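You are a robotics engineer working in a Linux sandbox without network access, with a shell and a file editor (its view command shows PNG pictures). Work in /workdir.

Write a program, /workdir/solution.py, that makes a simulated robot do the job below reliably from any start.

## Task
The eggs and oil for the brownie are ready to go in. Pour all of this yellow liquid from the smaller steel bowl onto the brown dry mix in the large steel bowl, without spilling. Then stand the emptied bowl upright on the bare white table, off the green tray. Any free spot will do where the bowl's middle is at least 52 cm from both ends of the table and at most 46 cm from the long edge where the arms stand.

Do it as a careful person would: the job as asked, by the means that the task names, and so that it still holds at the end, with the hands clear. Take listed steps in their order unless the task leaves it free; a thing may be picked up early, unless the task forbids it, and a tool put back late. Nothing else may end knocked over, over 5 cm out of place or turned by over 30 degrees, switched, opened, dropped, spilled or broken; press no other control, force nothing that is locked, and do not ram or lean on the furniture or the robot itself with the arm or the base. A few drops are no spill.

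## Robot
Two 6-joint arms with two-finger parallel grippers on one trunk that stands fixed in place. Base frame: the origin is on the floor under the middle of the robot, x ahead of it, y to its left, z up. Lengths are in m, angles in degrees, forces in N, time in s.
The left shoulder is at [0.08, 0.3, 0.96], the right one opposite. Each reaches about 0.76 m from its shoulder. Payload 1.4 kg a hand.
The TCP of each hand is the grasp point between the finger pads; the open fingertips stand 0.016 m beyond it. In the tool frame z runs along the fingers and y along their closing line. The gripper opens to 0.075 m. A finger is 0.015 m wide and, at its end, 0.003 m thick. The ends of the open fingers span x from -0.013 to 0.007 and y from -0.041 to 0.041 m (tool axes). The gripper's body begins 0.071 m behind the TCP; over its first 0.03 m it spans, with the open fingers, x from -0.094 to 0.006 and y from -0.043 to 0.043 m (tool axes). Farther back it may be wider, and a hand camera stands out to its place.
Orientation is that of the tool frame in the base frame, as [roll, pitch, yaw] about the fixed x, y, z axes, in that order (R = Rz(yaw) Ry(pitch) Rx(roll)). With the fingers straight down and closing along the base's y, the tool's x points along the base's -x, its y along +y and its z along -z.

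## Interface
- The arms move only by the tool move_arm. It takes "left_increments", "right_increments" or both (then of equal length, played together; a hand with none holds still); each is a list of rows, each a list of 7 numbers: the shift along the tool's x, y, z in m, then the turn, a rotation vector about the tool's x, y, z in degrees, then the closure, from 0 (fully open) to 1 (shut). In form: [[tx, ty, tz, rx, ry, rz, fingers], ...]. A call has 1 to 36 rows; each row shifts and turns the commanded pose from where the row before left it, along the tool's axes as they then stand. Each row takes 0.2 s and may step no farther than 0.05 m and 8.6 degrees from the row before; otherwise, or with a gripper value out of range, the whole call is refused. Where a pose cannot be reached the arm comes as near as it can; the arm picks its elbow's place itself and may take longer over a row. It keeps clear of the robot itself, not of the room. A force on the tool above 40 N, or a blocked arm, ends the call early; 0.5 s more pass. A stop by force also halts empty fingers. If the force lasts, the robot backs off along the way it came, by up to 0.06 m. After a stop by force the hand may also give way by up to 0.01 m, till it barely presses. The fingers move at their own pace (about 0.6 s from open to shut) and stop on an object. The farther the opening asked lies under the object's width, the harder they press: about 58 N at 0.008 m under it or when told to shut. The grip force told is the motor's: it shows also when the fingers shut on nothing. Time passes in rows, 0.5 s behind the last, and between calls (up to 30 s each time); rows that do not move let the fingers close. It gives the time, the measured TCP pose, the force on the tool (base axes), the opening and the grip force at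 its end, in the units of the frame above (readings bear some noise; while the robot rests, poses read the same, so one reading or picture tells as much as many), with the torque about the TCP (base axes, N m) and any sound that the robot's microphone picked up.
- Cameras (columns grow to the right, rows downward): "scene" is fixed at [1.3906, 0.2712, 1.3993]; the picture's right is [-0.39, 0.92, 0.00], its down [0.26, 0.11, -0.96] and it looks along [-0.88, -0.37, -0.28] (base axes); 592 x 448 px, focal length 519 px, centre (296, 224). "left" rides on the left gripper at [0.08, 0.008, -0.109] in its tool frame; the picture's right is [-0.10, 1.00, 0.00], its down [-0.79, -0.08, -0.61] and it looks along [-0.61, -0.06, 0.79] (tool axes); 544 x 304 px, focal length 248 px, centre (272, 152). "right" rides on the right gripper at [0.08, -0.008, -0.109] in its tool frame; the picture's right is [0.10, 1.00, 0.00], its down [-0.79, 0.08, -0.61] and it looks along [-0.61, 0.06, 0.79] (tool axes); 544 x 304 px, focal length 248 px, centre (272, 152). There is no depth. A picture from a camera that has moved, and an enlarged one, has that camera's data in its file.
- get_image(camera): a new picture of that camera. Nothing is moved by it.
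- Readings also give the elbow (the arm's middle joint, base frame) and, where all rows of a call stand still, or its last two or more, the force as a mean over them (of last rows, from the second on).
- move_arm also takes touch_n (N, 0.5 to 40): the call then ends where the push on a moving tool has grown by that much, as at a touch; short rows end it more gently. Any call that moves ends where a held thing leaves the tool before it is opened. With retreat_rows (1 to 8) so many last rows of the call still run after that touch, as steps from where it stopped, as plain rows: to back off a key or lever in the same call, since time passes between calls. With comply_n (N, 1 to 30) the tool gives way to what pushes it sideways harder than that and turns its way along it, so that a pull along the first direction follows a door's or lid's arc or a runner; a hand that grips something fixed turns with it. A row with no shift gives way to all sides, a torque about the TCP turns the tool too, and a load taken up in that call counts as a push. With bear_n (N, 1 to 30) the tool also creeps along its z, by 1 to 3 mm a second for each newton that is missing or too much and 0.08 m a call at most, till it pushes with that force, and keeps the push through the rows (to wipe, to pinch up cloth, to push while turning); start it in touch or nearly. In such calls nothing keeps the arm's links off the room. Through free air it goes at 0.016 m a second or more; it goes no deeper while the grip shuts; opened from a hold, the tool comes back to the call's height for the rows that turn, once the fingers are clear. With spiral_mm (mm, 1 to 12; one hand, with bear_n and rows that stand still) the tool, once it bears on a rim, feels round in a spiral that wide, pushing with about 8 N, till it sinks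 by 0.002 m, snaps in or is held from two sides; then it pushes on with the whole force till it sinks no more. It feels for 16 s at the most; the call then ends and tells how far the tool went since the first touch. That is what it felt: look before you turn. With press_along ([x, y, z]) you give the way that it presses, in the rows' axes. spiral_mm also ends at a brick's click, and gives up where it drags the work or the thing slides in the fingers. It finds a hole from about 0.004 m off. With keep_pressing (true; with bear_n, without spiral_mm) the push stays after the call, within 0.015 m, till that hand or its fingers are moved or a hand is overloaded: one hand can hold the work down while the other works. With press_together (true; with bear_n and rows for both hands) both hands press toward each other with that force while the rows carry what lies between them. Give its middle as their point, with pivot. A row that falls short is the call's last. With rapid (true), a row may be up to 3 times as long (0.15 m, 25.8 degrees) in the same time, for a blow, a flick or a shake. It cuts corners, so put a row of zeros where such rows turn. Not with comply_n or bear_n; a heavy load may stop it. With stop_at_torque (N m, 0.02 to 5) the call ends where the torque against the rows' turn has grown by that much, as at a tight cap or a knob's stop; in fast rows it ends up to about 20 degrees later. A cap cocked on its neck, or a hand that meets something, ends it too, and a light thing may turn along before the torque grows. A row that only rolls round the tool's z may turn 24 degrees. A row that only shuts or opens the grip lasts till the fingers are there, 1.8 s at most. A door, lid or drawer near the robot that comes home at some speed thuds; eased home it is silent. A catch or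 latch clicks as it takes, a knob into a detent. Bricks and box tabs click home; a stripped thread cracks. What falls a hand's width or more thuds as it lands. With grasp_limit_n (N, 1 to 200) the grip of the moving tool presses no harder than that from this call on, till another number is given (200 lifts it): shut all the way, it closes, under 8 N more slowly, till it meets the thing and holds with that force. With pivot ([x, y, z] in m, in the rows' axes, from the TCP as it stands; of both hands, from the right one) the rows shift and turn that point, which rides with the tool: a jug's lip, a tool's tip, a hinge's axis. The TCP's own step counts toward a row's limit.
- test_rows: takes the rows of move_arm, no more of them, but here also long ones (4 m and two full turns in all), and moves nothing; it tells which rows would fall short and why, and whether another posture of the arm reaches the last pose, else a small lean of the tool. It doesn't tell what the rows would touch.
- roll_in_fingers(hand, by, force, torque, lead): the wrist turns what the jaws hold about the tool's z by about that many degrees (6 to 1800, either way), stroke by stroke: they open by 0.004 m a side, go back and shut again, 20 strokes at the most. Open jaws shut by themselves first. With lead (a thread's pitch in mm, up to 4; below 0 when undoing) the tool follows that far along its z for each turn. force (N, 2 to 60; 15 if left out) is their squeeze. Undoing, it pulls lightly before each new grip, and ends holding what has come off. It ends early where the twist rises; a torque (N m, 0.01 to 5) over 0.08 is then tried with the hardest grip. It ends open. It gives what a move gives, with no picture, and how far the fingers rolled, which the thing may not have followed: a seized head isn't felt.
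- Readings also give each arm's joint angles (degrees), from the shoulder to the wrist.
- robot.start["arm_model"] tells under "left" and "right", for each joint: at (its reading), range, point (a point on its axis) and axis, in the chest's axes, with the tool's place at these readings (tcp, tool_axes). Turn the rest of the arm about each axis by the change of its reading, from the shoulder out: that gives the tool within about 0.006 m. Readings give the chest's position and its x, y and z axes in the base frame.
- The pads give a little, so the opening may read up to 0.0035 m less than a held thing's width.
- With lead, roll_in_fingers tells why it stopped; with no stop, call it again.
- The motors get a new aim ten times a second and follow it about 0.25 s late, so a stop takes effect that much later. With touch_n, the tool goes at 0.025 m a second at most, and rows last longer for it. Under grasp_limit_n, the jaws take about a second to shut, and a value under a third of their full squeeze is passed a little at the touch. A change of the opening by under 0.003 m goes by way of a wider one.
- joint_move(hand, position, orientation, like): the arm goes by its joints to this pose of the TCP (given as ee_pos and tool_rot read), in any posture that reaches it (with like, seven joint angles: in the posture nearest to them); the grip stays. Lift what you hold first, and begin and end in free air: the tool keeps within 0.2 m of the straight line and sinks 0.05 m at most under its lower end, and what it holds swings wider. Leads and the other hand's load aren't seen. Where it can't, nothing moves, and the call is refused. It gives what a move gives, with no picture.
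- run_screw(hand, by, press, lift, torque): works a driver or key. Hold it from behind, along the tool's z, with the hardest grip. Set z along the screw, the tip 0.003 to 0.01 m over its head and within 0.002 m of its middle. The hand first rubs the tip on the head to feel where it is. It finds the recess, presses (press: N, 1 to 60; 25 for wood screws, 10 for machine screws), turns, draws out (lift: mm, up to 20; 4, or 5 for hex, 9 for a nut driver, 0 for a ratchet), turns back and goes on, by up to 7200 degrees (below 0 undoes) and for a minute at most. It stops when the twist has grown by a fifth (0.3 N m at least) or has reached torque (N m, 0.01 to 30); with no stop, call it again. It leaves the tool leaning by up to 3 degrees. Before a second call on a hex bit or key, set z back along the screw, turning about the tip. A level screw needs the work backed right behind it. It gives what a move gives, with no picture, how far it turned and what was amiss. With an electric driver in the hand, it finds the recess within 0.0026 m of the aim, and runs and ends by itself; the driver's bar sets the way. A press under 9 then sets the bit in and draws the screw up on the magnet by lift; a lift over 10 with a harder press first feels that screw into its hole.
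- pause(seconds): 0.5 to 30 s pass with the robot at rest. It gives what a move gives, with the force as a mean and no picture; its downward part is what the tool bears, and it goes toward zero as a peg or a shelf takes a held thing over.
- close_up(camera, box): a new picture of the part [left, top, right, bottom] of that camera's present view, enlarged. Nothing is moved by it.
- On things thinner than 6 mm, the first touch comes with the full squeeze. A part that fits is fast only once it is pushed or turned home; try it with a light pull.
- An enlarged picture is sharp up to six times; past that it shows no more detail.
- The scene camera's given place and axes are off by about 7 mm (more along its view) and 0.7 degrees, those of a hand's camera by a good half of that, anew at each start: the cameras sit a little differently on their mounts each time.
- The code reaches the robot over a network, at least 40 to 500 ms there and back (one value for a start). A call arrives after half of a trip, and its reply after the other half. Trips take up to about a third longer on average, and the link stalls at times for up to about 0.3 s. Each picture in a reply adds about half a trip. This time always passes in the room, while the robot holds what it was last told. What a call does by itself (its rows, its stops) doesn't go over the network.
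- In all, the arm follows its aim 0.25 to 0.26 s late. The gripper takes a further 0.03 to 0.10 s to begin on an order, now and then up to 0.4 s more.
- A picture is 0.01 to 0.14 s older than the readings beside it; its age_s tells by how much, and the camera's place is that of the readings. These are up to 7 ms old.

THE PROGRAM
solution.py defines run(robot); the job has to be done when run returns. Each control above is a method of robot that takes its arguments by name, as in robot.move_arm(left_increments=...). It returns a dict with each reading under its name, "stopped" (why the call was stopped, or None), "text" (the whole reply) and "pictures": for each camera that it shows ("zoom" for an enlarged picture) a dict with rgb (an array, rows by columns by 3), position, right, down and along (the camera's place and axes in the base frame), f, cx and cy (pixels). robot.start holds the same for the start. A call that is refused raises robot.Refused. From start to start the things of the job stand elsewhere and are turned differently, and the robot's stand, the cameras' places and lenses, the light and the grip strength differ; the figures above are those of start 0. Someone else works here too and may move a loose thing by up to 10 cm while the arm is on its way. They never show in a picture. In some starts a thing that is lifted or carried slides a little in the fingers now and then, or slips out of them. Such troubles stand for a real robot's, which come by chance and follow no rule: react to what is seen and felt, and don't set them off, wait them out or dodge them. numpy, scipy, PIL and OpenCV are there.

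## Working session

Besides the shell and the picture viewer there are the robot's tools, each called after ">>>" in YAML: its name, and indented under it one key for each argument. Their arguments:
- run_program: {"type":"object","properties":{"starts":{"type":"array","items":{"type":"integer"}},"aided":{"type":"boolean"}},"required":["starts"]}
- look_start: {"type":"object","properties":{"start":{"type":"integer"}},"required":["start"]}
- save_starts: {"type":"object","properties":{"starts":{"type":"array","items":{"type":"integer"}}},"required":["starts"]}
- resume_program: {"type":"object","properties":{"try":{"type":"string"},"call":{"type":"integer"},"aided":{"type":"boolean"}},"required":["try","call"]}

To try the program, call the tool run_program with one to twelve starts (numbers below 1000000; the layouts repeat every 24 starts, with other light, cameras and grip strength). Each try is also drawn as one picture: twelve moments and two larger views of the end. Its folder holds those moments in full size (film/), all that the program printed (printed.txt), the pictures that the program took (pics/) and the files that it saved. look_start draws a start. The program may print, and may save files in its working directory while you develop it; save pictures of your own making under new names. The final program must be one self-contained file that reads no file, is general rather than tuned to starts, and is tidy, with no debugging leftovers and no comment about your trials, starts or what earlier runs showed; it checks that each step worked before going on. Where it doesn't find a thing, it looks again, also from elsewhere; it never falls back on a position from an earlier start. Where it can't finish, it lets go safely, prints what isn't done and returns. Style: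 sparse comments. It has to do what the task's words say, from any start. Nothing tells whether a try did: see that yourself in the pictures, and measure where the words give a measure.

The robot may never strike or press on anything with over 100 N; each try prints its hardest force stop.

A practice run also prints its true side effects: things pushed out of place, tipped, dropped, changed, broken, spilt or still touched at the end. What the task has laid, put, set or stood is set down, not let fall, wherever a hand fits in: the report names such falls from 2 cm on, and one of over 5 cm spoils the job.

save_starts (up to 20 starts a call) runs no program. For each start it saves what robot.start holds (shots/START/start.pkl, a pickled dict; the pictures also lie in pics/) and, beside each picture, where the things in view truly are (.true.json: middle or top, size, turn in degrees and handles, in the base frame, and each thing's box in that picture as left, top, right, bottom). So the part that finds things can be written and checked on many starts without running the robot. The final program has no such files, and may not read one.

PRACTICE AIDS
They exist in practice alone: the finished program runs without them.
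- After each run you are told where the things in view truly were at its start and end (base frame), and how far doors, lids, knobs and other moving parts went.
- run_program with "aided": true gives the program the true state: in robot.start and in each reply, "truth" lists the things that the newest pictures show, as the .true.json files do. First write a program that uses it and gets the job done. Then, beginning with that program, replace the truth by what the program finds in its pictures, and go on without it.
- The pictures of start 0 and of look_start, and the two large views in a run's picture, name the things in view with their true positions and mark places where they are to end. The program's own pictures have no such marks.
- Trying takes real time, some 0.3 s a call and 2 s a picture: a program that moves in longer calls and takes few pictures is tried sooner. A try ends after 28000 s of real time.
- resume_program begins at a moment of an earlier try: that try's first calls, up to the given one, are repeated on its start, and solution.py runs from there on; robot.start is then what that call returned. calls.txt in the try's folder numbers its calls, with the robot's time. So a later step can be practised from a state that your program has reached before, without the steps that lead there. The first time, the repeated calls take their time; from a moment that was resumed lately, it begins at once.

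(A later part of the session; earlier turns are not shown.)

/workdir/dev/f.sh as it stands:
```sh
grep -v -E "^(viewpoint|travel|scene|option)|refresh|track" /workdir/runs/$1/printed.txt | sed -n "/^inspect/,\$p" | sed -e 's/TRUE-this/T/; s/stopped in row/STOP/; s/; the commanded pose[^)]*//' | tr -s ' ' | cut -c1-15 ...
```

```bash
cd /workdir/dev; cat p2_vision.py p3_table.py p5_plan.py dbg.py
```

```text
# ---------------------------------------------------------------- rims in pictures

class View:
    """A picture with the camera's pose as read (nominal) and as corrected (pose)."""

    def __init__(self, picture, pose=None):
        self.rgb = np.asarray(picture["rgb"], np.float32)
        self.f, self.centre = picture["f"], np.array([picture["cx"], picture["cy"]]) - 0.5
        axes = np.stack([picture[k] for k in ("right", "down", "along")], 1)
        self.nominal = frame(Rotation.from_matrix(axes).as_matrix(), picture["position"])
        self.pose = self.nominal if pose is None else pose
        # Bare steel is bright in blue, where the tray, the mix and the liquid are dark.
        self.blue = np.log(cv2.GaussianBlur(self.rgb[..., 2], (0, 0), max(0.6, self.f / 1500)) + 30)

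    def pixels(self, local):
        return local[..., :2] * (self.f / np.maximum(local[..., 2:], 1e-3)) + self.centre

    def project(self, points):
        return self.pixels(carry(inv(self.pose), points))

    def score(self, bowl, T):
        return rim_score(self, inv(self.pose) @ T, bowl)


def sample(image, uv):
    """Values at the pixels uv, NaN outside of the image."""
    flat = np.clip(uv, -10, 1e4).astype(np.float32).reshape(-1, 2)
    padded = np.resize(flat, (len(flat) // 1024 + 1, 1024, 2))
    out = cv2.remap(image, padded, None, cv2.INTER_LINEAR, borderValue=(np.nan,) * 4)
    return out.reshape((-1,) + image.shape[2:])[:len(flat)].reshape(uv.shape[:-1] + image.shape[2:])


def unmasked(local, view):
    """How far points in a hand camera's frame lie inside its picture and beside the shut fingers."""
    u, v = (local[..., k] / np.maximum(local[..., 2], 1e-3) for k in (0, 1))
    limit = view.centre / view.f
    past = np.minimum(0.85 * (abs(u) - 0.6 * (v + 0.21)), 0.36 - v)
    return np.minimum.reduce([limit[0] - abs(u), limit[1] - abs(v), np.maximum(past, abs(u) - 0.62)])


def band(local, bowl, n):
    """The flange of a bowl posed in the camera's frame: its middle line, outward direction and half width."""
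    radial = circle(n) @ np.swapaxes(local[..., :3, :3], -1, -2)
    axis, middle = local[..., None, :3, 2], local[..., None, :3, 3]
    points = middle + bowl.radius * radial
    r, z = np.sum(points * radial, -1, keepdims=True), np.sum(points * axis, -1, keepdims=True)
    length = np.hypot(r, z)
    out_r, out_z = abs(z) / length, -np.sign(z) * r / length
    return points, out_r * radial + out_z * axis, np.hypot(bowl.flange * out_r, FLANGE_HALF_HEIGHT * out_z)


def rim_score(view, local, bowl, n=40):
    """From 0 to 1: how much of the flange shows as a bright ring round a darker inside."""
    points, out, half = band(local, bowl, n)
    reach = out * (half + 0.003 + points[..., 2:] / view.f)
    inner, on, outer = (sample(view.blue, view.pixels(points + k * reach)) for k in (-1, 0, 1))
    score = 0.6 * np.clip((on - inner) / 0.35, -0.5, 1) + 0.4 * np.clip((on - outer) / 0.25, -0.1, 1)
    return np.nan_to_num(score).mean(-1)


def search(score, seeds, spread):
    """Climbs from the best of the seeds to the top of score."""
    rng = np.random.default_rng(0)
    values = np.concatenate([score(part) for part in np.array_split(seeds, 1 + len(seeds) // 2000)])
    for k in range(9):
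        best = np.argsort(-values)[:max(12, 100 >> k // 2)]
        seeds, values = seeds[best], values[best]
        a, b, c = seeds[rng.integers(len(seeds), size=(3, 700))]
        new = a + (b - c) * rng.uniform(0, 1, (700, 1)) ** 2 + rng.normal(size=a.shape) * spread * 0.7 ** k
        seeds, values = np.r_[seeds, new], np.r_[values, score(new)]
    return seeds[values.argmax()], values.max()


def rim_rays(view, local, bowl, reach):
    """Sight lines through the middle of the flange, sought within reach of where it is expected."""
    n, pitch = 96, 0.0004
    points, out, half = band(local, bowl, n)
    offsets = np.arange(-reach, reach + pitch / 2, pitch)
    blur = np.maximum(0.001, 0.8 * points[:, 2:] / view.f)

    def at(extra):
        return sample(view.blue, view.pixels(points[:, None] + out[:, None] * (offsets + extra)[..., None]))

    rise, fall = at(blur - half) - at(-blur - half), at(half - blur) - at(half + blur)
    response = np.nan_to_num(np.sqrt(np.maximum(rise, 0) + 0.02) * np.sqrt(np.maximum(fall, -0.3 * fall) + 0.02))
    best = response.argmax(1)
    strength = response[np.arange(n), best]
    index = np.flatnonzero((strength > 0.06) & (best > 0) & (best < len(offsets) - 1))
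    rays = unit(points + out * offsets[best, None])
    return index, rays[index], np.minimum(1, strength[index] / 0.2), n


def rim_misfit(local, bowl, found):
    index, rays, _, n = found
    points, out, _ = band(local, bowl, n)
    return np.sum(rays * out[index], -1) * norm(points[index])


def standing(bowl, xy, floor=TRAY_FLOOR):
    return shift([xy[0], xy[1], TABLE_Z + floor + bowl.height])


def ring(bowl, T, n=10):
    return carry(T, bowl.profile[0][1] * circle(n))


def seek(views, bowl, T, span):
    """The pose within span of T where the bowl's rim matches the views best, and its score."""
    def score(x):
        poses, out = nudge(T, x), abs(x) / span
        return (np.mean([rim_score(view, inv(view.pose) @ poses, bowl) for view in views], 0)
                - 0.01 * np.sum(out ** 2, -1) - np.maximum(0, out.max(-1) - 1))

    seeds = np.random.default_rng(0).uniform(-span, span, (int(8000 + 3e5 * span[0] * span[1]), 6))
    x, value = search(score, np.vstack([seeds, 0 * span]), np.minimum(span / 4, [0.003] * 3 + [1] * 3))
    return nudge(T, x), value


def aim(view, bowls, doubt=HAND_DOUBT):
    """Turns a camera's pose till the rims of the given (bowl, pose) pairs match. Gives the score."""
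    def score(x):
        to_camera = inv(nudge(view.nominal, x))
        prior = np.sum((x / doubt) ** 2, -1)
        return np.mean([rim_score(view, to_camera @ T, bowl) for bowl, T in bowls], 0) - 0.004 * prior

    x, value = search(score, np.random.default_rng(0).normal(size=(16000, 6)) * doubt * 1.2, 0.25 * doubt)
    view.pose = nudge(view.nominal, x)
    return value


def adjust(views, bowls):
    """Fits cameras, as (view, prior pose, doubt), and bowls, as (bowl, pose, doubt), to the rims seen.

    Corrects the views and gives the bowls' poses.
    """
    priors = np.array([item[1] for item in views + bowls])
    doubts = np.array([item[2] for item in views + bowls])
    x = np.zeros(doubts.shape)
    for k, (view, prior, doubt) in enumerate(views):
        d = between(prior, view.pose)
        x[k] = np.r_[prior[:3, :3] @ d[:3], prior[:3, :3] @ d[3:]] / doubt
    poses = nudge(priors, x * doubts)
    for reach in (0.006, 0.004, 0.0025):
        seen = []
        for i, (view, _, _) in enumerate(views):
            for j, (bowl, _, _) in enumerate(bowls, len(views)):
                local = inv(poses[i]) @ poses[j]
                if reach > 0.005 or rim_score(view, local, bowl) > 0.25:
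                    seen.append((i, j, bowl, rim_rays(view, local, bowl, reach)))

        def misfit(flat):
            T = nudge(priors, flat.reshape(-1, 6) * doubts)
            parts = [found[2] * np.arctan(rim_misfit(inv(T[i]) @ T[j], bowl, found) / 0.001)
                     for i, j, bowl, found in seen]
            return np.concatenate(parts + [flat])

        x = least_squares(misfit, x.ravel(), max_nfev=25).x.reshape(-1, 6)
        poses = nudge(priors, x * doubts)
    for (view, _, _), T in zip(views, poses):
        view.pose = T
    return list(poses[len(views):])


def locate(views, bowl, T, span):
    """Like seek, with a fine fit. The views stay as they are."""
    T, _ = seek(views, bowl, T, span)
    views = [copy(view) for view in views]
    T, = adjust([(view, view.pose, KNOWN_DOUBT) for view in views], [(bowl, T, span / 3)])
    return T, np.mean([view.score(bowl, T) for view in views])


# ---------------------------------------------------------------- the table

CELL, PACE = 0.004, 0.015
GRID = np.stack(np.meshgrid(np.arange(0.15, 1.25, CELL), np.arange(-1.3, 1.3, CELL), [TABLE_Z],
                            indexing="ij"), -1)[:, :, 0]


def on_grid(values, points):
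    index = np.clip((points[..., :2] - GRID[0, 0, :2]) / CELL, 0, np.array(values.shape) - 2)
    return sample(np.asarray(values, np.float32), index[..., ::-1])


def distance_to(mask):
    return CELL * cv2.distanceTransform((~mask).astype(np.uint8), cv2.DIST_L2, cv2.DIST_MASK_PRECISE)


def patches(mask, area):
    """The connected parts of the mask that are larger than area."""
    labels, _ = ndimage.label(mask)
    return mask & (np.bincount(labels.ravel())[labels] * CELL ** 2 > area)


def is_green(rgb):
    r, g, b = np.moveaxis(rgb, -1, 0)
    return (g > 1.05 * r) & (g > 1.8 * b) & (g > 35)


def is_yellow(rgb):
    r, g, b = np.moveaxis(rgb, -1, 0)
    return (g > 0.62 * r) & (g < 1.08 * r) & (g > 1.9 * b) & (g > 50)


def hidden_by(eye, points, bowl, T):
    """Which of the points the bowl at T hides from the eye."""
    eye, points = carry(inv(T), eye[None])[0], carry(inv(T), points)
    hidden = np.zeros(points.shape[:-1], bool)
    for depth in np.linspace(0, bowl.height, 7):
        u = (-depth - eye[2]) / (points[..., 2] - eye[2] + 1e-9)
        off = norm(eye[:2] + u[..., None] * (points[..., :2] - eye[:2]))
        hidden |= (u > 0) & (u < 1.001) & (off < np.interp(depth, *zip(*bowl.profile)) + 0.003)
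    return hidden


def block_gap(aside, above):
    """The distance from a block, given how far a point lies beside and above it."""
    return np.hypot(np.maximum(aside, 0), np.maximum(above, 0)) + np.minimum(np.maximum(aside, above), 0)


class Sheet:
    """A hand's view laid flat on the table's plane, with the cells that look like bare table or like the tray."""

    def __init__(self, view, bowls):
        eye, local = view.pose[:3, 3], carry(inv(view.pose), GRID)
        soft = cv2.GaussianBlur(view.rgb, (0, 0), 1.0)
        slope = np.hypot(*np.gradient(np.log(soft + 10).mean(-1)))
        flat = sample(np.dstack([soft, slope]), view.pixels(local))
        flat[np.any([hidden_by(eye, GRID, *item) for item in bowls], 0)] = np.nan
        rgb, slope = flat[..., :3], flat[..., 3]
        close = np.isfinite(slope) & (norm(local) < 0.85)
        self.seen = close & (unmasked(local, view) > 0)
        self.green = patches(close & is_green(rgb), 0.0003)
        self.light = np.log(rgb + 10).mean(-1)
        hue = np.log(rgb + 10) - self.light[..., None]
        grey = self.seen & (abs(GRID[..., 0] - 0.7) < 0.3) & (abs(GRID[..., 1]) < 0.7) & (norm(hue) < 0.2)
        self.bare = self.white = self.coloured = np.zeros_like(close)
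        if grey.sum() > 300:
            level = np.percentile(self.light[grey], 75)
            tint = np.median(hue[grey & (abs(self.light - level) < 0.1)], 0)
            self.white = (norm(hue - tint) < 0.05) & (self.light > level - 0.4)
            self.coloured = np.maximum(0, norm(hue - tint) - 0.06)
            plain = distance_to(distance_to(~(self.white & (slope < 0.022))) > 0.016) <= 0.016
            self.bare = close & patches(~patches(~plain, 0.0006), 0.025)


def border_lengths(sheets, line, inward, offsets, beyond=0.0):
    """How much of the line, at each offset, shows as a step from the white table down to a darker floor."""
    lines = line + offsets[:, None, None] * inward
    lengths = []
    for sheet in sheets:
        outside = [on_grid(sheet.light + (9 * sheet.coloured if beyond else 0), lines - d * inward)
                   for d in np.arange(0.008, beyond + 0.01, 0.04)]
        drop = on_grid(sheet.light, lines + 0.008 * inward) - np.maximum(outside[0], np.fmax.reduce(outside))
        backed = on_grid(sheet.white, lines + 0.008 * inward) * on_grid(sheet.white, lines + 0.028 * inward)
        lengths.append(PACE * np.nansum(backed * np.tanh((np.maximum(drop, 0) / 0.11) ** 2), 1))
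    return ndimage.gaussian_filter1d(lengths, 3.6 if beyond else 2)


class Table:
    """Maps of the distance from low and from taller things, and of the room to stand the small bowl."""

    def __init__(self, views, bowls):
        sheets = [Sheet(view, bowls) for view in views]
        turns = spin(2, np.arange(-5, 5.1, 1))[:, :3, :3]
        offsets = np.arange(0.18, min(T[0, 3] for _, T in bowls) - 0.03, CELL)
        line = np.arange(-1.2, 1.2, PACE)[:, None]
        edges = np.array([border_lengths(sheets, line * R[:, 1], R[:, 0], offsets).sum(0) for R in turns])
        i, j = np.unravel_index(edges.argmax(), edges.shape)
        across, along, _ = turns[i].T
        middles = np.arange(-0.3, 0.3, CELL)
        line = (offsets[j] + np.arange(0, TABLE_WIDTH, PACE))[:, None] * across
        ends = sum(border_lengths(sheets, line, k * along, k * middles - TABLE_LENGTH / 2, 0.24).max(0)
                   for k in (-1, 1))
        DBG.say("table", offsets[j], i - 5, edges.max(), "middle", middles[ends.argmax()], ends.max(), ends[abs(middles - middles[ends.argmax()]) > 0.05].max())  # DBG
        if edges.max() < 0.3 or ends.max() < 0.12:
            raise Upset("the table's edge and ends weren't found")
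        depth = GRID @ across - offsets[j]
        from_ends = TABLE_LENGTH / 2 - abs(GRID @ along - middles[ends.argmax()])
        bare, green, seen = (np.any([getattr(s, name) for s in sheets], 0) for name in ("bare", "green", "seen"))
        covered = ~bare & (depth > 0.03) & (from_ends > 0)
        low = (green & ~bare) | (covered & ~seen)
        self.low = distance_to(low)
        self.tall = distance_to(patches(covered & (self.low > 0.03), 0.0008))
        self.large, self.tray_room = bowls[1][1], distance_to(green & ~bare) - 0.078
        self.room = np.minimum.reduce([self.low - 0.078, self.tall - 0.095, depth - 0.06,
                                       EDGE_DISTANCE - 0.015 - depth, from_ends - END_DISTANCE - 0.025])

    def gap(self, points):
        height = points[..., 2] - TABLE_Z
        return np.minimum.reduce([height, block_gap(on_grid(self.low, points), height - TRAY_HEIGHT),
                                  block_gap(on_grid(self.tall, points), height - THING_HEIGHT)])


# ---------------------------------------------------------------- planning

AJAR = 0.32
SLANTS, TURNS = (42, 48, 54), np.arange(-180, 180, 10)
BACKED_OFF, INSPECT = shift(-0.092 * Z), spin(1, 26, -0.162 * Z)  # from the grasp, in the tool frame
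POUR_ANGLES = np.linspace(22, 102, 9)
LIP_BACK, LIP_GAP = 0.03, 0.04

# The bowl's x axis points to the grasp; lip is the bearing from there to where the liquid leaves.
# The tipping may begin nearer to the robot, by shortcut, to spare reach.
Pour = namedtuple("Pour", "lip heading swing shortcut")
Plan = namedtuple("Plan", "arm grasp pick pour spot")


def grasp_pose(slant):
    """The tool in the bowl's frame, pinching the wall under the flange and slanted along the rim."""
    wall, slant = spin(1, 30)[:3, :3], np.radians(slant)
    depth = 0.071 * np.cos(slant) - 0.011
    z, y = -wall[:, 2] * np.cos(slant) + Y * np.sin(slant), -np.sign(slant) * wall[:, 0]
    return frame(np.c_[np.cross(y, z), y, z], SMALL.radius * X + depth * (0.36 * np.tan(slant) * Y - wall[:, 2]))


def pour_pose(large, pour, angle):
    """The small bowl tipped by angle, its lip near the large bowl's middle and all of it above that one's rim."""
    share = (angle - POUR_ANGLES[0]) / np.ptp(POUR_ANGLES)
    heading = pour.heading + share * pour.swing
    depth, radius = np.array(SMALL.profile).T
    a = np.radians(angle)[..., None]
    below = (depth * np.cos(a) - (radius[0] - radius) * np.sin(a)).max(-1)
    nearer = pour.shortcut * np.maximum(0, 1 - 2 * share)
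    middle = large[:3, 3] + (below + LIP_GAP)[..., None] * Z - nearer[..., None] * X
    return spin(2, heading, middle) @ spin(1, angle, -LIP_BACK * X) @ spin(2, -pour.lip, -radius[0] * X)


def raised(T, large):
    """The small bowl upright above T, high enough to pass over the large one."""
    return shift((large[2, 3] + LIP_GAP + SMALL.height - T[..., 2, 3:]) * Z) @ upright(T)


def over(arm, T, large):
    """Like raised, but drawn in toward the arm."""
    return shift(0.04 * unit((arm.base - T[..., :3, 3]) * [1, 1, 0])) @ raised(T, large)


def bowl_gap(points, bowl, T, extra=0.0):
    offset = points - T[:3, 3]
    return block_gap(norm(offset[..., :2]) - bowl.profile[0][1], offset @ T[:3, 2] - extra)


def spot_room(table, large, points):
    """How freely the small bowl stands at the points. If the large one was moved, the tray may have been too."""
    tray = on_grid(table.tray_room, points - (large - table.large)[:3, 3])
    return np.minimum.reduce([on_grid(table.room, points), tray, norm(points[..., :2] - large[:2, 3]) - 0.25])


def arm_gap(arm, q, table, large):
    centres, radii = arm.balls(q, AJAR)
    centres = centres + arm.drift
    return (np.minimum(table.gap(centres), bowl_gap(centres, LARGE, large, 0.01) - 0.02) - radii).min(-1)


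class Planner:
    """For one arm and grasp, gives each part of the job as (strain, choice) with the least strain."""

    def __init__(self, arm, grasp, table, large):
        self.arm, self.grasp, self.table, self.large = arm, grasp, table, large

    def strain(self, tools):
        """Grows as a series of tool poses nears the joints' limits or the things around."""
        q, room = self.arm.posture(tools)
        cost = np.full(len(room), np.inf)
        ok = room.min(-1) > 1
        gap = np.minimum(arm_gap(self.arm, q[ok], self.table, self.large), self.arm.self_gap(q[ok]))
        cost[ok] = np.exp(-room[ok].min(-1) / 8) + np.where(gap > -0.015, 0.4 * np.exp(-gap / 0.01), np.inf).sum(-1)
        return cost

    def handling(self, T, *stances):
        return self.strain(np.stack([over(self.arm, T, self.large) @ self.grasp]
                                    + [T @ self.grasp @ S for S in (np.eye(4), BACKED_OFF, *stances)], 1))

    def pick(self, small, shunned):
        picks = small @ spin(2, TURNS)
        cost = self.handling(picks, INSPECT)
        cost += sum(np.exp(-(wrap(bearing(picks[:, :3, 0]) - a) / 15) ** 2) for a in shunned)
        return cost.min(), picks[cost.argmin()]

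    def pour(self):
        lips = -np.sign(self.grasp[1, 2]) * np.arange(100, 161, 10)
        choices = np.stack(np.meshgrid(lips, TURNS, np.arange(-60, 61, 20), (0.0, 0.035, 0.07))).reshape(4, -1)
        pours = Pour(*choices)
        cost = self.strain(pour_pose(self.large, Pour(*choices[..., None]), POUR_ANGLES[::2]) @ self.grasp)
        cost += abs(pours.swing) / 2000 + 2 * pours.shortcut
        return cost.min(), Pour(*choices[:, cost.argmin()])

    def spot(self):
        cells = GRID[::2, ::2].reshape(-1, 3)
        room = spot_room(self.table, self.large, cells)
        if room.max() <= 0:
            raise Upset("no free spot was seen on the table")
        cells, room = cells[room > 0], room[room > 0]
        crowding = 2 * np.exp(-room / 0.012) + 0.3 * norm(cells - self.arm.base) ** 2
        best = np.argsort(crowding)[:800]
        spots = spin(2, TURNS, cells[best, None] + SMALL.height * Z).reshape(-1, 4, 4)
        cost = self.handling(spots) + np.repeat(crowding[best], len(TURNS))
        return cost.min(), spots[cost.argmin()]


def make_plan(arms, table, small, large, pouring, shunned):
    """The plan with the least strain. A lesser slant is preferred, since it grips deeper."""
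    side = 1 if small[1, 3] < large[1, 3] else -1
    options = []
    for arm in arms:
        for slant in SLANTS:
            planner = Planner(arm, grasp_pose(side * slant), table, large)
            costs, parts = zip(planner.pick(small, shunned), planner.pour() if pouring else (0, None), planner.spot())
            DBG.say("option", arm.side, slant, np.array(costs), bearing(parts[0][:3, 0]).round(), np.array(parts[1] or 0), parts[2][:2, 3], bearing(parts[2][:3, 0]).round(), spot_room(table, large, parts[2][:3, 3]))  # DBG
            options.append((sum(costs) + 0.1 * slant, Plan(arm, planner.grasp, *parts)))
    total, plan = min(options, key=lambda option: option[0])
    if not np.isfinite(total):
        raise Upset("neither arm can reach through the whole job")
    return plan


import pickle, time
np.set_printoptions(precision=3, suppress=True, linewidth=200)
class DBG:
    log = []
    truth = {}
    n = 0
    w0 = time.time()
    dry = False
    off = np.zeros(3)
    t0 = time.process_time()
    @staticmethod
    def wrap(robot):
        class W:
            start = robot.start; Refused = robot.Refused
            def __getattr__(self, k):
                def f(**kw):
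                    r = getattr(robot, k)(**kw); DBG.n += 1; DBG.note(r); return r
                return f
        DBG.keep('start', start=robot.start); DBG.note(robot.start)
        return W()
    @staticmethod
    def note(r):
        for x in r.get('truth', []):
            o = DBG.truth.get(x['name'])
            if o and 'centre' in x and 'ring' not in x['name'] and x['name'] not in ('lid', 'fork', 'spoon') and not (x['name'].startswith('small') and DBG.holding) and norm(np.array(o['centre']) - x['centre']) > 0.004:
                print('  !! moved', DBG.n, x['name'], o['centre'], x['centre'], x.get('yaw'), x.get('tilt'))
            DBG.truth[x['name']] = x
            if x['name'] == 'cake tin': DBG.table = np.array(x['centre'][:2]) + [.105, .535]
    holding = False
    @staticmethod
    def say(*a):
        print(*[round(float(x), 3) if isinstance(x, (float, np.floating)) else x for x in a])
    @staticmethod
    def keep(kind, **kw):
        DBG.log.append(dict(kind=kind, n=DBG.n, **kw))
    @staticmethod
    def pack(v):
        return dict(rgb=v.rgb.astype('u1'), f=v.f, centre=v.centre, nominal=v.nominal, pose=v.pose)
    @staticmethod
    def survey(job, views):
        DBG.keep('survey', views=[DBG.pack(v) for v in views], small=job.small, large=job.large, scene=DBG.pack(job.scene))
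        if 'large mixing bowl' in DBG.truth:
            DBG.off[:2] = (job.large[:2, 3] - DBG.truth['large mixing bowl']['centre'][:2] + job.small[:2, 3] - DBG.truth['small mixing bowl']['centre'][:2]) / 2
    @staticmethod
    def err(bowl, T):
        t = DBG.truth.get('small mixing bowl' if bowl is SMALL else 'large mixing bowl')
        if not t: return ''
        return 'TRUE-this %s tilt %.0f/%.0f' % (((t['centre'] + DBG.off - (T @ [0, 0, -.044 if bowl is SMALL else -.056, 1])[:3]) * 1000).round(), t['tilt'], tilt(T))
    @staticmethod
    def held(job, least):
        print('      held', DBG.err(SMALL, job.small), 'room', job.arm.solve(job.arm.command)[1].round(), least.round())
    @staticmethod
    def draw(tag, views, bowls):
        DBG.keep('draw', tag=tag, views=[DBG.pack(v) for v in views], bowls=[(b is SMALL, T) for b, T in bowls], truth=dict(DBG.truth))
    @staticmethod
    def fit(job, tag, bowl, T, old, score, views):
        print('    ', DBG.n, tag, 'S' if bowl is SMALL else 'L', 'd', ((T - old)[:3, 3] * 1000).round(), tilt(inv(old) @ T).round(1), 'sc %.2f' % score, np.array([v.score(bowl, T) for v in views]).round(2), DBG.err(bowl, T))
        if bowl is SMALL: DBG.draw(tag, views, [(bowl, T), (LARGE, job.large)])
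    @staticmethod
    def move(arm, n):
        r = arm.reply; M = arm.measured(); D = arm.tool()
        DBG.holding = 0.003 < arm.reading('width') < 0.03
        DBG.keep('move', side=arm.side, q=arm.q.copy(), cmd=arm.command, meas=M, load=arm.load, load_at=arm.load_at, trim=arm.trim.copy(), reply={k: v for k, v in r.items() if k != 'pictures'})
        ex = [l for l in r['text'].split('\n') if not l.startswith(('left_', 'right_', 'chest', 'clock')) and 'joints allow' not in l]
        if arm.reading('width') > 0.001 or ex or r['stopped'] or arm.load:
            print('  ', DBG.n, arm.side[0], n, 't', r['clock'], '(%d)' % (time.time() - DBG.w0), 'e', ((M - D)[:3, 3] * 1000).round(), 'lag', arm.lag().round(1), 'ld %.1f/%d' % (arm.load, 1000 * norm((M - arm.command)[:3, 3])),
              'w', arm.reading('width'), round(arm.reading('finger_force')), r['stopped'] or '', ex or '')
    @staticmethod
    def own(job):
        DBG.keep('own', rgb=np.asarray(job.robot.close_up(camera=job.arm.side, box=[170, 100, 370, 300])['pictures']['zoom']['rgb'], 'u1'), t=job.arm.reply['clock'])
    @staticmethod
    def guard(f):
        def g():
            try: return f()
            except Exception:
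                import traceback; print(traceback.format_exc()); return 'CRASH'
        return g
    @staticmethod
    def save():
        pickle.dump(DBG.log, open('log.pkl', 'wb'))
        print('cpu', round(time.process_time() - DBG.t0))
        print(' ' * 2500)
```

```bash
cd /workdir/dev; grep -E "^option" ../runs/020_start90/printed.txt | head -12; bash f.sh 020_start90 | head -60
```

```text
option right 42 [0.137 0.646 0.15 ] -120.0 [-120.    110.     20.      0.07] [ 0.422 -0.348] -140.0 0.042
option right 48 [0.078 0.378 0.152] -120.0 [-120.    110.     20.      0.07] [ 0.422 -0.348] -140.0 0.042
option right 54 [0.046 0.311 0.155] -120.0 [-130.     100.      20.       0.035] [ 0.422 -0.348] -130.0 0.042
option left 42 [  inf 0.181 0.181] 180.0 [-130.      50.      20.       0.035] [0.422 0.26 ] -120.0 0.036
option left 48 [  inf 0.117 0.17 ] 180.0 [-130.   50.   20.    0.] [0.422 0.268] -110.0 0.035
option left 54 [  inf 0.063 0.171] 180.0 [-140.   40.   20.    0.] [0.422 0.268] -110.0 0.035
option right 42 [0.14  0.628 0.142] -120.0 [-120.    110.     20.      0.07] [ 0.422 -0.348] -130.0 0.042
option right 48 [0.081 0.366 0.14 ] -120.0 [-120.    110.     20.      0.07] [ 0.422 -0.348] -130.0 0.042
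option right 54 [0.047 0.298 0.146] -120.0 [-130.     100.      20.       0.035] [ 0.422 -0.34 ] -120.0 0.041
option left 42 [  inf 0.188 0.197] 180.0 [-130.      50.      20.       0.035] [0.414 0.268] -120.0 0.034
option left 48 [  inf 0.124 0.181] 180.0 [-130.   50.   20.    0.] [0.414 0.268] -110.0 0.034
option left 54 [  inf 0.067 0.181] 180.0 [-140.   40.   20.    0.] [0.414 0.268] -110.0 0.034
inspect [ 0.012 -0.001 0.001] [-0.2 -2.1 -0. ] 0.598 0.25
 23 r 10 t 61.4 (110) e [-0. -0. -2.] lag [ 0.2 -0.1 -0.2 0.2 -0.5 0.3] ld 0.0/1 w 0.0508 0 
 26 r 14 t 66.9 (120) e [-2. 1. 1.] lag [-0.2 0.6 -0.6 0.1 0.2 -0.3] ld 0.0/2 w 0.0508 0 
 27 r 3 t 68.3 (122) e [-1. 0. 1.] lag [-0.1 0.2 -0.2 0. 0.3 -0.4] ld 0.0/2 w 0.0508 0 
 30 r 6 t 72.2 (132) e [-0. -0. 0.] lag [-0.1 0. 0.1 -0.2 0.2 -0.1] ld 0.0/2 w 0.0101 52 
 32 gauge S d [-4. -3. 2.] 3.5 sc 0.72 [0.66 0.79] T [ 0. -1. 1.] tilt 2/3
 hold [ 0.082 0.013 -0.033] [-0.596 0.446 -0.668] yellow nan nan
 33 r 8 t 76.0 (152) e [ 1. 0. -1.] lag [ 0. -0.1 -0.1 0.3 -0.2 0.1] ld 3.4/35 w 0.0101 52 
 held T [ 0. -1. -1.] tilt 2/3 room 67.0 69.0
 34 r 9 t 78.7 (157) e [-1. 6. -6.] lag [-0.3 -0.3 -0.6 0.5 -1.2 -0.3] ld 5.7/61 w 0.0101 52 
 held T [-2. 5. -8.] tilt 1/0 room 58.0 61.0
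 36 gauge S d [-1. -0. -4.] 0.2 sc 0.73 [0.64 0.82] T [ 1. -1. 0.] tilt 1/1
 hold [ 0.082 0.013 -0.029] [-0.596 0.448 -0.666] yellow nan nan
 37 r 5 t 81.8 (174) e [-2. 2. -6.] lag [-0.2 -0.2 -0.7 0.2 -0. -0.1] ld 5.7/62 w 0.0101 52 
 held T [-1. -1. -6.] tilt 2/0 room 53.0 55.0
 39 gauge S d [-1. -0. 0.] 0.3 sc 0.73 [0.64 0.82] T [ 2. -2. 1.] tilt 2/0
 hold [ 0.081 0.013 -0.029] [-0.593 0.446 -0.671] yellow nan nan
 40 r 5 t 85.0 (187) e [ -4. -1. -10.] lag [-0. -0. -1.5 0.5 0.1 0.1] ld 5.7/66 w 0.0101 52 
 held T [ -1. -3. -10.] tilt 3/0 room 46.0 48.0
 42 gauge S d [ 1. -1. 1.] 0.9 sc 0.74 [0.64 0.84] T [ 1. -0. -1.] tilt 3/2
 hold [ 0.08 0.013 -0.031] [-0.585 0.459 -0.669] yellow nan nan
 43 r 5 t 88.2 (197) e [-2. -0. -4.] lag [ 0. 0.1 -0.6 0. -0.1 0.1] ld 5.7/59 w 0.0101 51 
 held T [-0. -2. -4.] tilt 2/0 room 40.0 43.0
 45 gauge S d [ 2. -2. 0.] 0.5 sc 0.75 [0.63 0.86] T [-0. 1. -0.] tilt 2/1
 hold [ 0.079 0.013 -0.032] [-0.578 0.463 -0.672] yellow nan nan
 46 r 10 t 92.4 (208) e [-1. -1. -5.] lag [ 0. 0. -1. 0.4 0.2 -0.2] ld 5.7/54 w 0.0101 52 
 held T [-1. 2. -6.] tilt 2/0 room 28.0 30.0
 48 gauge S d [-1. 2. 0.] 0.4 sc 0.75 [0.65 0.85] T [-0. 1. -1.] tilt 2/1
 hold [ 0.08 0.013 -0.033] [-0.58 0.467 -0.667] yellow nan nan
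Taking the job up anew: the way is out of reach.
 50 gauge S d [0. 0. 0.] 0.0 sc 0.75 [0.64 0.85] T [-1. 1. -1.] tilt 2/1
 hold [ 0.08 0.013 -0.033] [-0.581 0.467 -0.667] yellow nan nan
 51 r 7 t 97.7 (228) e [-4. -1. -4.] lag [ 0.1 0. -0.3 -0.8 -0.2 0.3] ld 5.7/58 w 0.0101 52 
 52 r 7 t 99.9 (235) e [-4. -1. -3.] lag [ 0.2 0.3 -0.5 -0.6 -0.4 0.3] ld 5.7/60 w 0.0101 52 
 held T [-5. -2. -5.] tilt 2/0 room 49.0 33.0
 54 gauge S d [-1. -0. -1.] 0.2 sc 0.73 [0.63 0.83] T [ 1. -0. -0.] tilt 2/1
 hold [ 0.079 0.013 -0.032] [-0.579 0.469 -0.667] yellow nan nan
 55 r 9 t 103.7 (246) e [-2. -0. 1.] lag [ 0.2 0.3 -0.2 -0.3 -0.6 0.1] ld 5.7/57 w 0.0101 52 
 held T [-2. 0. 0.] tilt 1/0 room 61.0 52.0
 56 r 9 t 106.4 (255) e [-2. 1. -1.] lag [ 0.1 0.3 -0.5 -0. -0.6 0.3] ld 2.9/30 w 0.0101 53 
 57 r 9 t 109.0 (261) e [-2. -0. 2.] lag [ 0.1 0.5 -0.3 0. -0.5 0.7] ld 0.0/2 w 0.0101 52 
 held T [-2. 2. 4.] tilt 1/0 room 65.0 63.0
 59 gauge S d [-0. 1. 2.] 2.2 sc 0.73 [0.68 0.78] T [ 1. -1. 0.] tilt 1/2
 hold [ 0.081 0.013 -0.032] [-0.605 0.442 -0.662] yellow nan nan
 60 r 5 t 112.9 (276) e [-2. 0. 2.] lag [ 0. 0.5 -0.4 0.1 -0.3 0.8] ld 0.0/2 w 0.0511 0 
 61 r 15 t 116.8 (282) e [ 0. -1. -4.] lag [ 0.2 -0. -0.7 0.6 -0.2 0.2] ld 0.0/3 w 0.0511 0 
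 62 r 12 t 120.2 (290) e [-1. -2. -1.] lag [ 1.4 0.4 -0.5 0.2 -1.1 0.9] ld 0.0/2 w 0.0511 0 
 66 leaning S d [-2. 2. 0.] 2.2 sc 0.73 [0.71 0.76] T [ 0. -0. -0.] tilt 0/2
found [ 0.605 -0.163 0.994] [0.648 0.082 1.017] [0.898 0.731 0.755 0.72 0.771 0.802]
table 0.32 0 1.59 middle -0.048 0.453 0.082
watcher 0.664 0.744 [0.996 1. 0.853 0.867]
 83 r 28 t 167.1 (376) e [-1. -2. -1.] lag [ 0.3 0.1 -0.3 0. 0.1 0.4] ld 0.0/2 w 0.0508 0 
inspect [ 0.011 -0.002 -0.001] [-1. -3. -0.5] 0.608 0.368
 87 r 10 t 173.2 (392) e [-1. -1. -3.] lag [ 0.3 -0.2 0. -0.5 -0.5 0.3] ld 0.0/3 w 0.0508 0 
 90 r 14 t 178.6 (404) e [-1. 1. 2.] lag [-0.1 0.5 -0.6 0.6 0.1 -0.4] ld 0.0/1 w 0.0508 0 
 91 r 3 t 180.0 (407) e [-1. 1. 2.] lag [-0.1 0.5 -0.6 0.6 0.1 -0.3] ld 0.0/2 w 0.0508 0 
 94 r 6 t 184.5 (418) e [-1. -1. -1.] lag [ 0.1 0.1 -0.2 0. -0.1 0.5] ld 0.0/3 w 0.0105 52 
 96 gauge S d [0. 4. 3.] 3.2 sc 0.73 [0.67 0.79] T [ 0. -6. -1.] tilt 2/3
 hold [ 0.09 0.014 -0.034] [-0.609 0.454 -0.651] yellow nan nan
 97 r 7 t 188.1 (433) e [ 1. 0. -1.] lag [ 0. -0.1 -0.2 0.5 -0.2 -0. ] ld 3.4/34 w 0.0105 52 
```

```bash
cd /workdir/runs/020_start90; ls; ls film | head -20
```

```text
calls.txt
film
film.png
log.pkl
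pics
printed.txt
solution.py
00_0s.png
01_22s.png
02_56s.png
03_85s.png
04_109s.png
05_142s.png
06_188s.png
07_235s.png
08_297s.png
09_392s.png
10_488s.png
11_596s.png
```

```bash
cd /workdir/dev; cat lib.py; cat t8.py; cat mock.py | head -80
```

```text
from common import *
import glob,sys
exec(''.join(open('/workdir/dev/'+f).read() for f in 'p1_geom.py dbg.py p2_vision.py p3_table.py p4_arm.py p5_plan.py p6_job.py'.split()))
def mk(d):
    N=d['nominal'];return View(dict(rgb=d['rgb'],f=d['f'],cx=d['centre'][0]+.5,cy=d['centre'][1]+.5,right=N[:3,0],down=N[:3,1],along=N[:3,2],position=N[:3,3]),d['pose'])
def logs(pat):
    for f in sorted(glob.glob('/workdir/runs/%s/log.pkl'%pat)):
        s=int(f.split('start')[1].split('/')[0]);yield f.split('/')[-2],pickle.load(open(f,'rb')),load(s%24)[1]
def drawn(v,bowls):
    im=v.rgb.astype('u1').copy()
    for b,T in bowls:
        for u in v.project(carry(T,b.radius*circle(36))):
            if abs(u).max()<2000: cv2.circle(im,(int(u[0]*8),int(u[1]*8)),7,(255,0,0),-1,cv2.LINE_AA,3)
    return im
class R: pass

def rect(P,c,hx,hy): return np.hypot(np.maximum(abs(P[...,0]-c[0])-hx,0),np.maximum(abs(P[...,1]-c[1])-hy,0))
def clearance(T,xy):
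    t=table(T);P=np.array(xy[:2])-t;Tr=np.array(T['small mixing bowl']['centre'][:2])-t+[.037,.133]
    d=dict(tray=min(rect(P,Tr,.145,.222),rect(P,Tr,.05,.2485))-.078,tin=norm(P-[-.105,-.535])-.202,cereal=norm(P-[.078,-.447])-.158,nut=norm(P-[-.1,.495])-.13,near=P[0]+.21,far=.2-P[0],end=.4-abs(P[1]),large=norm(P-Tr-[.003,.112])-.243)
    return {k:int(v*1000) for k,v in sorted(d.items(),key=lambda x:x[1])[:3]}
from common import *
import glob,sys
exec(''.join(open(f).read() for f in 'p1_geom.py dbg.py p2_vision.py p3_table.py p4_arm.py p5_plan.py'.split()))
class R: pass
def rect(P,c,hx,hy): return np.hypot(np.maximum(abs(P[...,0]-c[0])-hx,0),np.maximum(abs(P[...,1]-c[1])-hy,0))
def true_table(T):
    t=table(T);P=GRID[...,:2]-t;Tr=np.array(T['small mixing bowl']['centre'][:2])-t+[.037,.133]
    tb=Table.__new__(Table)
    tb.low=np.minimum(rect(P,Tr,.15,.227),rect(P,Tr,.055,.255))
    tb.tall=np.maximum(0,np.minimum.reduce([norm(P-c)-r for c,r in(((-.105,-.535),.115),((.078,-.447),.06),((-.1,.495),.055),((-.2,.47),.03),((-.18,.6),.06))]+[rect(P,(.115,.575),.11,.085)]))
    d=P[...,0]+.25
    tb.room=np.minimum.reduce([tb.low-.078,tb.tall-.1,d-.06,.46-d,.38-abs(P[...,1])])
    tb.large=standing(LARGE,T['large mixing bowl']['centre']);tb.tray_room=tb.low-.078
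    return tb
if __name__=='__main__':
  for s in range(24):
    r=R();r.start,T=load(s);tb=true_table(T)
    S,L=[standing(b,T[n+' mixing bowl']['centre']) for b,n in((SMALL,'small'),(LARGE,'large'))]
    arms=[Arm(r,'right'),Arm(r,'left')];O=[]
    DBG.say=lambda *a:O.append(a)
    try: p=make_plan(arms,tb,S,L,True,[])
    except Trouble as x: print(s,x);continue
    O.sort(key=lambda o:o[3].sum()+.1*o[2]);print(s,S[:2,3],*O[0][1:-1],round(float(O[0][-1]),3),'| other',min(o[3].sum() for o in O if o[1]!=O[0][1]).round(2))
# offline smoke test of ../solution.py with stubbed vision
import sys,t8,numpy as np
from common import *
def trial(s,events):
    G={};exec(open('/workdir/solution.py').read(),G)
    st,T=load(s);tb=t8.true_table(T);tb.__class__=G['Table']
    true={G['SMALL']:G['standing'](G['SMALL'],T['small mixing bowl']['centre']),G['LARGE']:G['standing'](G['LARGE'],T['large mixing bowl']['centre'])}
    G['Table']=lambda *a:tb;G['aim']=lambda *a:1;G['adjust']=lambda v,b:[x[1] for x in b];G['seek']=lambda v,b,T,s:(true[b],.9)
    G['locate']=lambda v,b,T,s:(T,.8);G['View'].score=lambda *a:.8;G['yellow_share']=lambda *a:0.
    if 'DBG' in G:
        for k in 'say move held fit save draw'.split(): setattr(G['DBG'],k,lambda *a:None)
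    jobs=[];J=G['Job'];i0=J.__init__
    def init(self,r): i0(self,r);jobs.append(self)
    J.__init__=init
    class Rb:
        start=st;n=0;held=0;w=.0104
        class Refused(Exception): pass
        def rep(s,stop=None):
            r=dict(st,stopped=stop,text='');j=jobs[0]
            for a in j.arms:
                M=a.tool();r[a.side+'_ee_pos']=M[:3,3];r[a.side+'_tool_rot']=G['Rotation'].from_matrix(M[:3,:3]).as_euler('xyz',degrees=True)
                r[a.side+'_width']=s.w if a is j.arm and j.at_bowl and a.closure==1 else .075*(1-a.closure)
            if not j.at_bowl: s.w=.0104
            return r
        def move_arm(s,**k):
            rows=np.array(list(k.values())[0]);assert len(rows)<=36 and np.isfinite(rows).all();s.n+=1;stop=None
            if jobs[0].arm.held_width:
                s.held+=1;e=events.get(s.held)
                if isinstance(e,float): s.w=e;stop='left the tool' if e==0 else None
                else: stop=e
            return s.rep(stop)
        def pause(s,**k): return s.rep()
        joint_move=pause
        def get_image(s,camera): return st
        def close_up(s,camera,box): return dict(pictures=dict(zoom=st['pictures']['scene']))
    r=Rb();G['run'](r);print('layout',s,events,'moves',r.n,'held',r.held,jobs[0].poured,jobs[0].small[:3,3])
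trial(0,{});trial(17,{3:.003,12:0.});trial(16,{9:'blocked',14:'force 45',55:.003})
```

View /workdir/runs/020_start90/film.png

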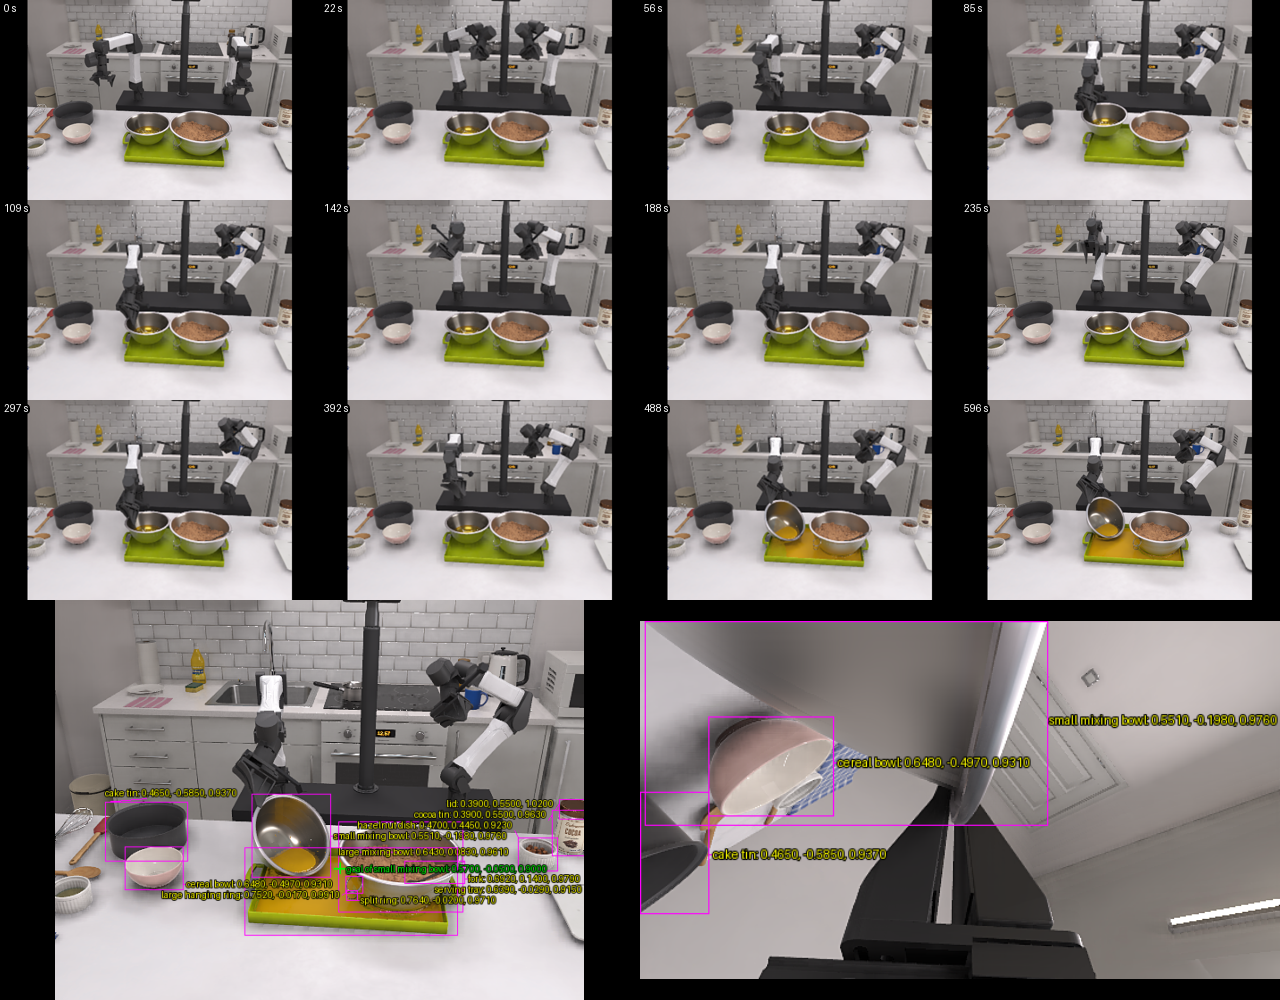

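```bash
cd /workdir/dev; bash f.sh 020_start90 > /tmp/f90.txt; grep -n "^inspect" /tmp/f90.txt; n=$(grep -n "^inspect" /tmp/f90.txt | sed -n 4p | cut -d: -f1); sed -n "$((n+17)),$((n+90))p" /tmp/f90.txt
```

```text
1:inspect [ 0.012 -0.001 0.001] [-0.2 -2.1 -0. ] 0.598 0.25
53:inspect [ 0.011 -0.002 -0.001] [-1. -3. -0.5] 0.608 0.368
105:inspect [ 0.011 -0.001 0.001] [-0.2 -2.1 -0.2] 0.652 0.284
157:inspect [ 0.011 -0.002 0.001] [-1.5 -2.8 -0.4] 0.605 0.277
191:inspect [ 0.014 -0.003 0.001] [-1.1 -2.8 -0.7] 0.808 0.083
 232 r 5 t 421.5 (887) e [-3. -1. -5.] lag [ 0.2 0.1 -0.7 -0. -0.3 0.3] ld 5.7/63 w 0.0101 52 
 held T [ -0. -6. -11.] tilt 3/0 room 54.0 57.0
 234 gauge S d [ 5. -2. -5.] 1.0 sc 0.76 [0.67 0.86] T [-1. -3. -0.] tilt 3/2
 hold [ 0.084 0.014 -0.026] [-0.61 0.465 -0.641] yellow 0.636 nan
 235 r 7 t 425.0 (894) e [ -1. 0. -10.] lag [ 0.2 -0.5 -0.9 0.4 -0.6 0.2] ld 5.7/66 w 0.0101 51 
 held T [ -3. -1. -11.] tilt 3/0 room 48.0 51.0
 237 gauge S d [-1. 2. -1.] 1.1 sc 0.77 [0.66 0.88] T [-0. -3. -0.] tilt 3/2
 hold [ 0.085 0.014 -0.027] [-0.606 0.481 -0.634] yellow nan nan
 238 r 10 t 429.1 (961) e [17. 6. 47.] lag [ 0.2 2.3 0.9 7.4 -1.9 -1.9] ld 5.7/2 w 0.0 40 STOP 10 (right hand): the held thing left the tool): the hel
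FAULT STOP 10 (right hand): the held thing left the tool
Taking the job up anew: the bowl slipped.
 241 r 5 t 434.2 (997) e [-0. -0. 0.] lag [0. 0. 0. 0. 0. 0.] ld 0.0/0 w 0.0514 0 
 242 r 14 t 437.9 (1002) e [ 0. 0. -0.] lag [ 0.1 -0.3 0.4 -0.3 -0.2 0.2] ld 0.0/0 w 0.0514 0 
 243 r 11 t 441.1 (1013) e [-1. 0. 1.] lag [-0.3 0.1 0.1 -0.1 0.3 -0.2] ld 0.0/0 w 0.0514 0 
 247 leaning S d [ -7. -19. 11.] 23.9 sc 0.88 [0.84 0.93] T [-4. 1. -0.] tilt 22/24
watcher 0.788 0.729 [0.995 1. 0.889 0.841]
 250 r 10 t 451.1 (1042) e [-1. -0. 2.] lag [-0.1 0.3 0.1 -0. 0. 0.4] ld 0.0/2 w 0.0514 0 
inspect [ 0.014 -0.003 0.001] [-1.1 -2.8 -0.7] 0.808 0.083
 254 r 11 t 456.8 (1055) e [ 0. 0. -1.] lag [ 0.1 -0.3 0.3 -0.5 -0.2 -0.7] ld 0.0/1 w 0.0514 0 
 257 r 14 t 462.2 (1068) e [-1. 1. 0.] lag [-0.3 0.2 -0.4 0.6 0.4 0.4] ld 0.0/1 w 0.0514 0 
 258 r 3 t 463.7 (1072) e [-1. 0. -0.] lag [-0.2 0.1 -0.3 0.4 0.3 0.2] ld 0.0/1 w 0.0514 0 
 261 r 6 t 467.8 (1106) e [0. 2. 0.] lag [-0.1 0.1 -0.2 0.3 -0.6 0. ] ld 0.0/3 w 0.0101 52 
 263 gauge S d [-1. -2. -1.] 0.3 sc 0.79 [0.71 0.88] T [-4. 1. 0.] tilt 22/24
 hold [ 0.085 0.014 -0.03 ] [-0.645 0.503 -0.575] yellow 0.473 nan
 264 r 8 t 471.6 (1165) e [ 1. 1. -1.] lag [-0. -0.1 -0.3 0.5 -0.1 0. ] ld 3.4/34 w 0.0101 52 
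 held T [-5. 1. -2.] tilt 22/24 room 52.0 52.0
 265 r 9 t 474.2 (1259) e [28. 25. 62.] lag [-0.8 2. 2.1 9.1 -3.6 -4. ] ld 5.7/21 w 0.0046 52 
Taking the job up anew: the bowl slipped.
 268 gauge S d [-14. 4. -0.] 9.3 sc 0.36 [0.36 0.36] T [-25. -41. -51.] tilt 40/9
 hold [0.105 0.014 0.006] [-0.645 0.503 -0.575] yellow 0.0 nan
 269 r 9 t 479.9 (1386) e [33. 25. 70.] lag [-0.7 1.9 2.3 10.7 -4. -4.6] ld 5.7/25 w 0.0028 52 
Taking the job up anew: the bowl slipped.
 272 gauge S d [-15. 3. -18.] 10.6 sc 0.35 [0.36 0.35] T [-30. -47. -52.] tilt 45/7
 hold [0.105 0.014 0.006] [-0.645 0.503 -0.575] yellow nan nan
 !! moved 273 small mixing bowl [0.585, -0.201, 0.976] [0.582, -0.198, 0.975] 118.0 43
 273 r 9 t 485.6 (1516) e [34. 11. 73.] lag [-0.1 2.2 2.4 10.7 -1.3 -3.3] ld 5.7/19 w 0.0028 52 
 held T [-10. -31. 21.] tilt 43/0 room 62.0 65.0
 274 r 9 t 488.3 (1582) e [32. 8. 71.] lag [ 0. 2.4 2.2 10.2 -1. -3.5] ld 2.9/48 w 0.0032 52 
 275 r 9 t 491.4 (1635) e [34. 10. 79.] lag [-0. 2.7 2.4 10.9 -1.2 -4.1] ld 0.0/86 w 0.0028 52 STOP 9 (right hand): the arm was blocked): the arm was 
FAULT STOP 9 (right hand): the arm was blocked
 276 r 0 t 492.4 (1651) e [-0. -1. 1.] lag [ 0.1 0.1 0.1 -0.1 0. -0. ] ld 0.0/1 w 0.0028 52 ['stops so far: 1']
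Taking the job up anew: the right arm stopped early (STOP 9 (right hand): the arm was blocked).
 278 gauge S d [-19. 4. -26.] 8.4 sc 0.33 [0.36 0.29] T [-35. -43. -52.] tilt 43/9
 hold [0.105 0.014 0.006] [-0.645 0.503 -0.575] yellow nan nan
 !! moved 279 small mixing bowl [0.579, -0.198, 0.974] [0.553, -0.194, 0.974] 119.0 43
 279 r 9 t 496.4 (1741) e [14. 7. 24.] lag [-0.2 0.7 0.4 4.8 -1. -1.6] ld 0.0/28 w 0.0038 53 ['stops so far: 1']
 held T [-39. -27. -26.] tilt 43/0 room 61.0 61.0
 281 gauge S d [-20. 9. -15.] 9.6 sc 0.37 [0.35 0.39] T [-35. -38. -46.] tilt 43/7
 hold [0.105 0.014 0.006] [-0.645 0.503 -0.575] yellow 0.0 nan
 282 r 9 t 500.3 (1890) e [29. 4. 67.] lag [ 0.2 2.2 2.6 8.4 -0.3 -2.6] ld 0.0/72 w 0.0032 52 ['stops so far: 1']
 held T [-33. -29. 20.] tilt 43/0 room 65.0 62.0
 283 r 3 t 502.2 (1944) e [34. 5. 78.] lag [ 0.2 2.7 2.5 10.7 -0.3 -3.1] ld 0.0/85 w 0.0028 52 STOP 3 (right hand): the arm was blocked): the arm was 
FAULT STOP 3 (right hand): the arm was blocked
 284 r 0 t 503.3 (1965) e [ 0. -1. 0.] lag [ 0.1 -0. 0.1 -0.1 -0. -0.1] ld 0.0/0 w 0.0024 52 ['stops so far: 2']
Taking the job up anew: the right arm stopped early (STOP 3 (right hand): the arm was blocked).
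 286 gauge S d [-35. 12. -30.] 15.5 sc 0.34 [0.38 0.3 ] T [-34. -40. -43.] tilt 44/7
 hold [0.105 0.014 0.006] [-0.645 0.503 -0.575] yellow 0.0 nan
 !! moved 287 small mixing bowl [0.561, -0.197, 0.975] [0.547, -0.193, 0.975] 123.0 44
 287 r 9 t 507.2 (2053) e [17. 6. 23.] lag [-0.2 0.3 0.5 5.4 -0.5 -1.7] ld 0.0/29 w 0.0035 52 ['stops so far: 2']
 held T [-45. -26. -25.] tilt 44/0 room 61.0 61.0
 289 gauge S d [-30. 15. -13.] 9.7 sc 0.35 [0.34 0.36] T [-34. -42. -46.] tilt 44/6
 hold [0.105 0.014 0.006] [-0.645 0.503 -0.575] yellow nan nan
 290 r 9 t 511.6 (2136) e [31. 5. 70.] lag [ 0.1 2.4 2.2 9.8 -0.2 -2.9] ld 0.0/77 w 0.0024 52 STOP 9 (right hand): the arm was blocked): the arm was b
FAULT STOP 9 (right hand): the arm was blocked
 291 r 0 t 512.7 (2148) e [0. 0. 0.] lag [-0. -0. 0. -0.1 0. -0. ] ld 0.0/0 w 0.0024 51 ['stops so far: 3']
Taking the job up anew: the right arm stopped early (STOP 9 (right hand): the arm was blocked).
 293 gauge S d [-32. 10. -22.] 5.0 sc 0.30 [0.3 0.29] T [-49. -44. -49.] tilt 45/11
 hold [0.105 0.014 0.006] [-0.645 0.503 -0.575] yellow nan nan
 !! moved 294 small mixing bowl [0.552, -0.197, 0.976] [0.544, -0.198, 0.979] 126.0 48
 294 r 8 t 516.5 (2211) e [21. 5. 30.] lag [ 0. 0.2 0.9 6.4 -0.6 -2.3] ld 0.0/36 w 0.0028 52 ['stops so far: 3']
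 held T [-48. -31. -21.] tilt 48/0 room 61.0 61.0
 296 gauge S d [-28. 6. -15.] 5.3 sc 0.32 [0.38 0.27] T [-52. -45. -50.] tilt 48/14
 hold [0.105 0.014 0.006] [-0.645 0.503 -0.575] yellow nan nan
 !! moved 297 small mixing bowl [0.544, -0.198, 0.979] [0.55, -0.197, 0.976] 130.0 45
```

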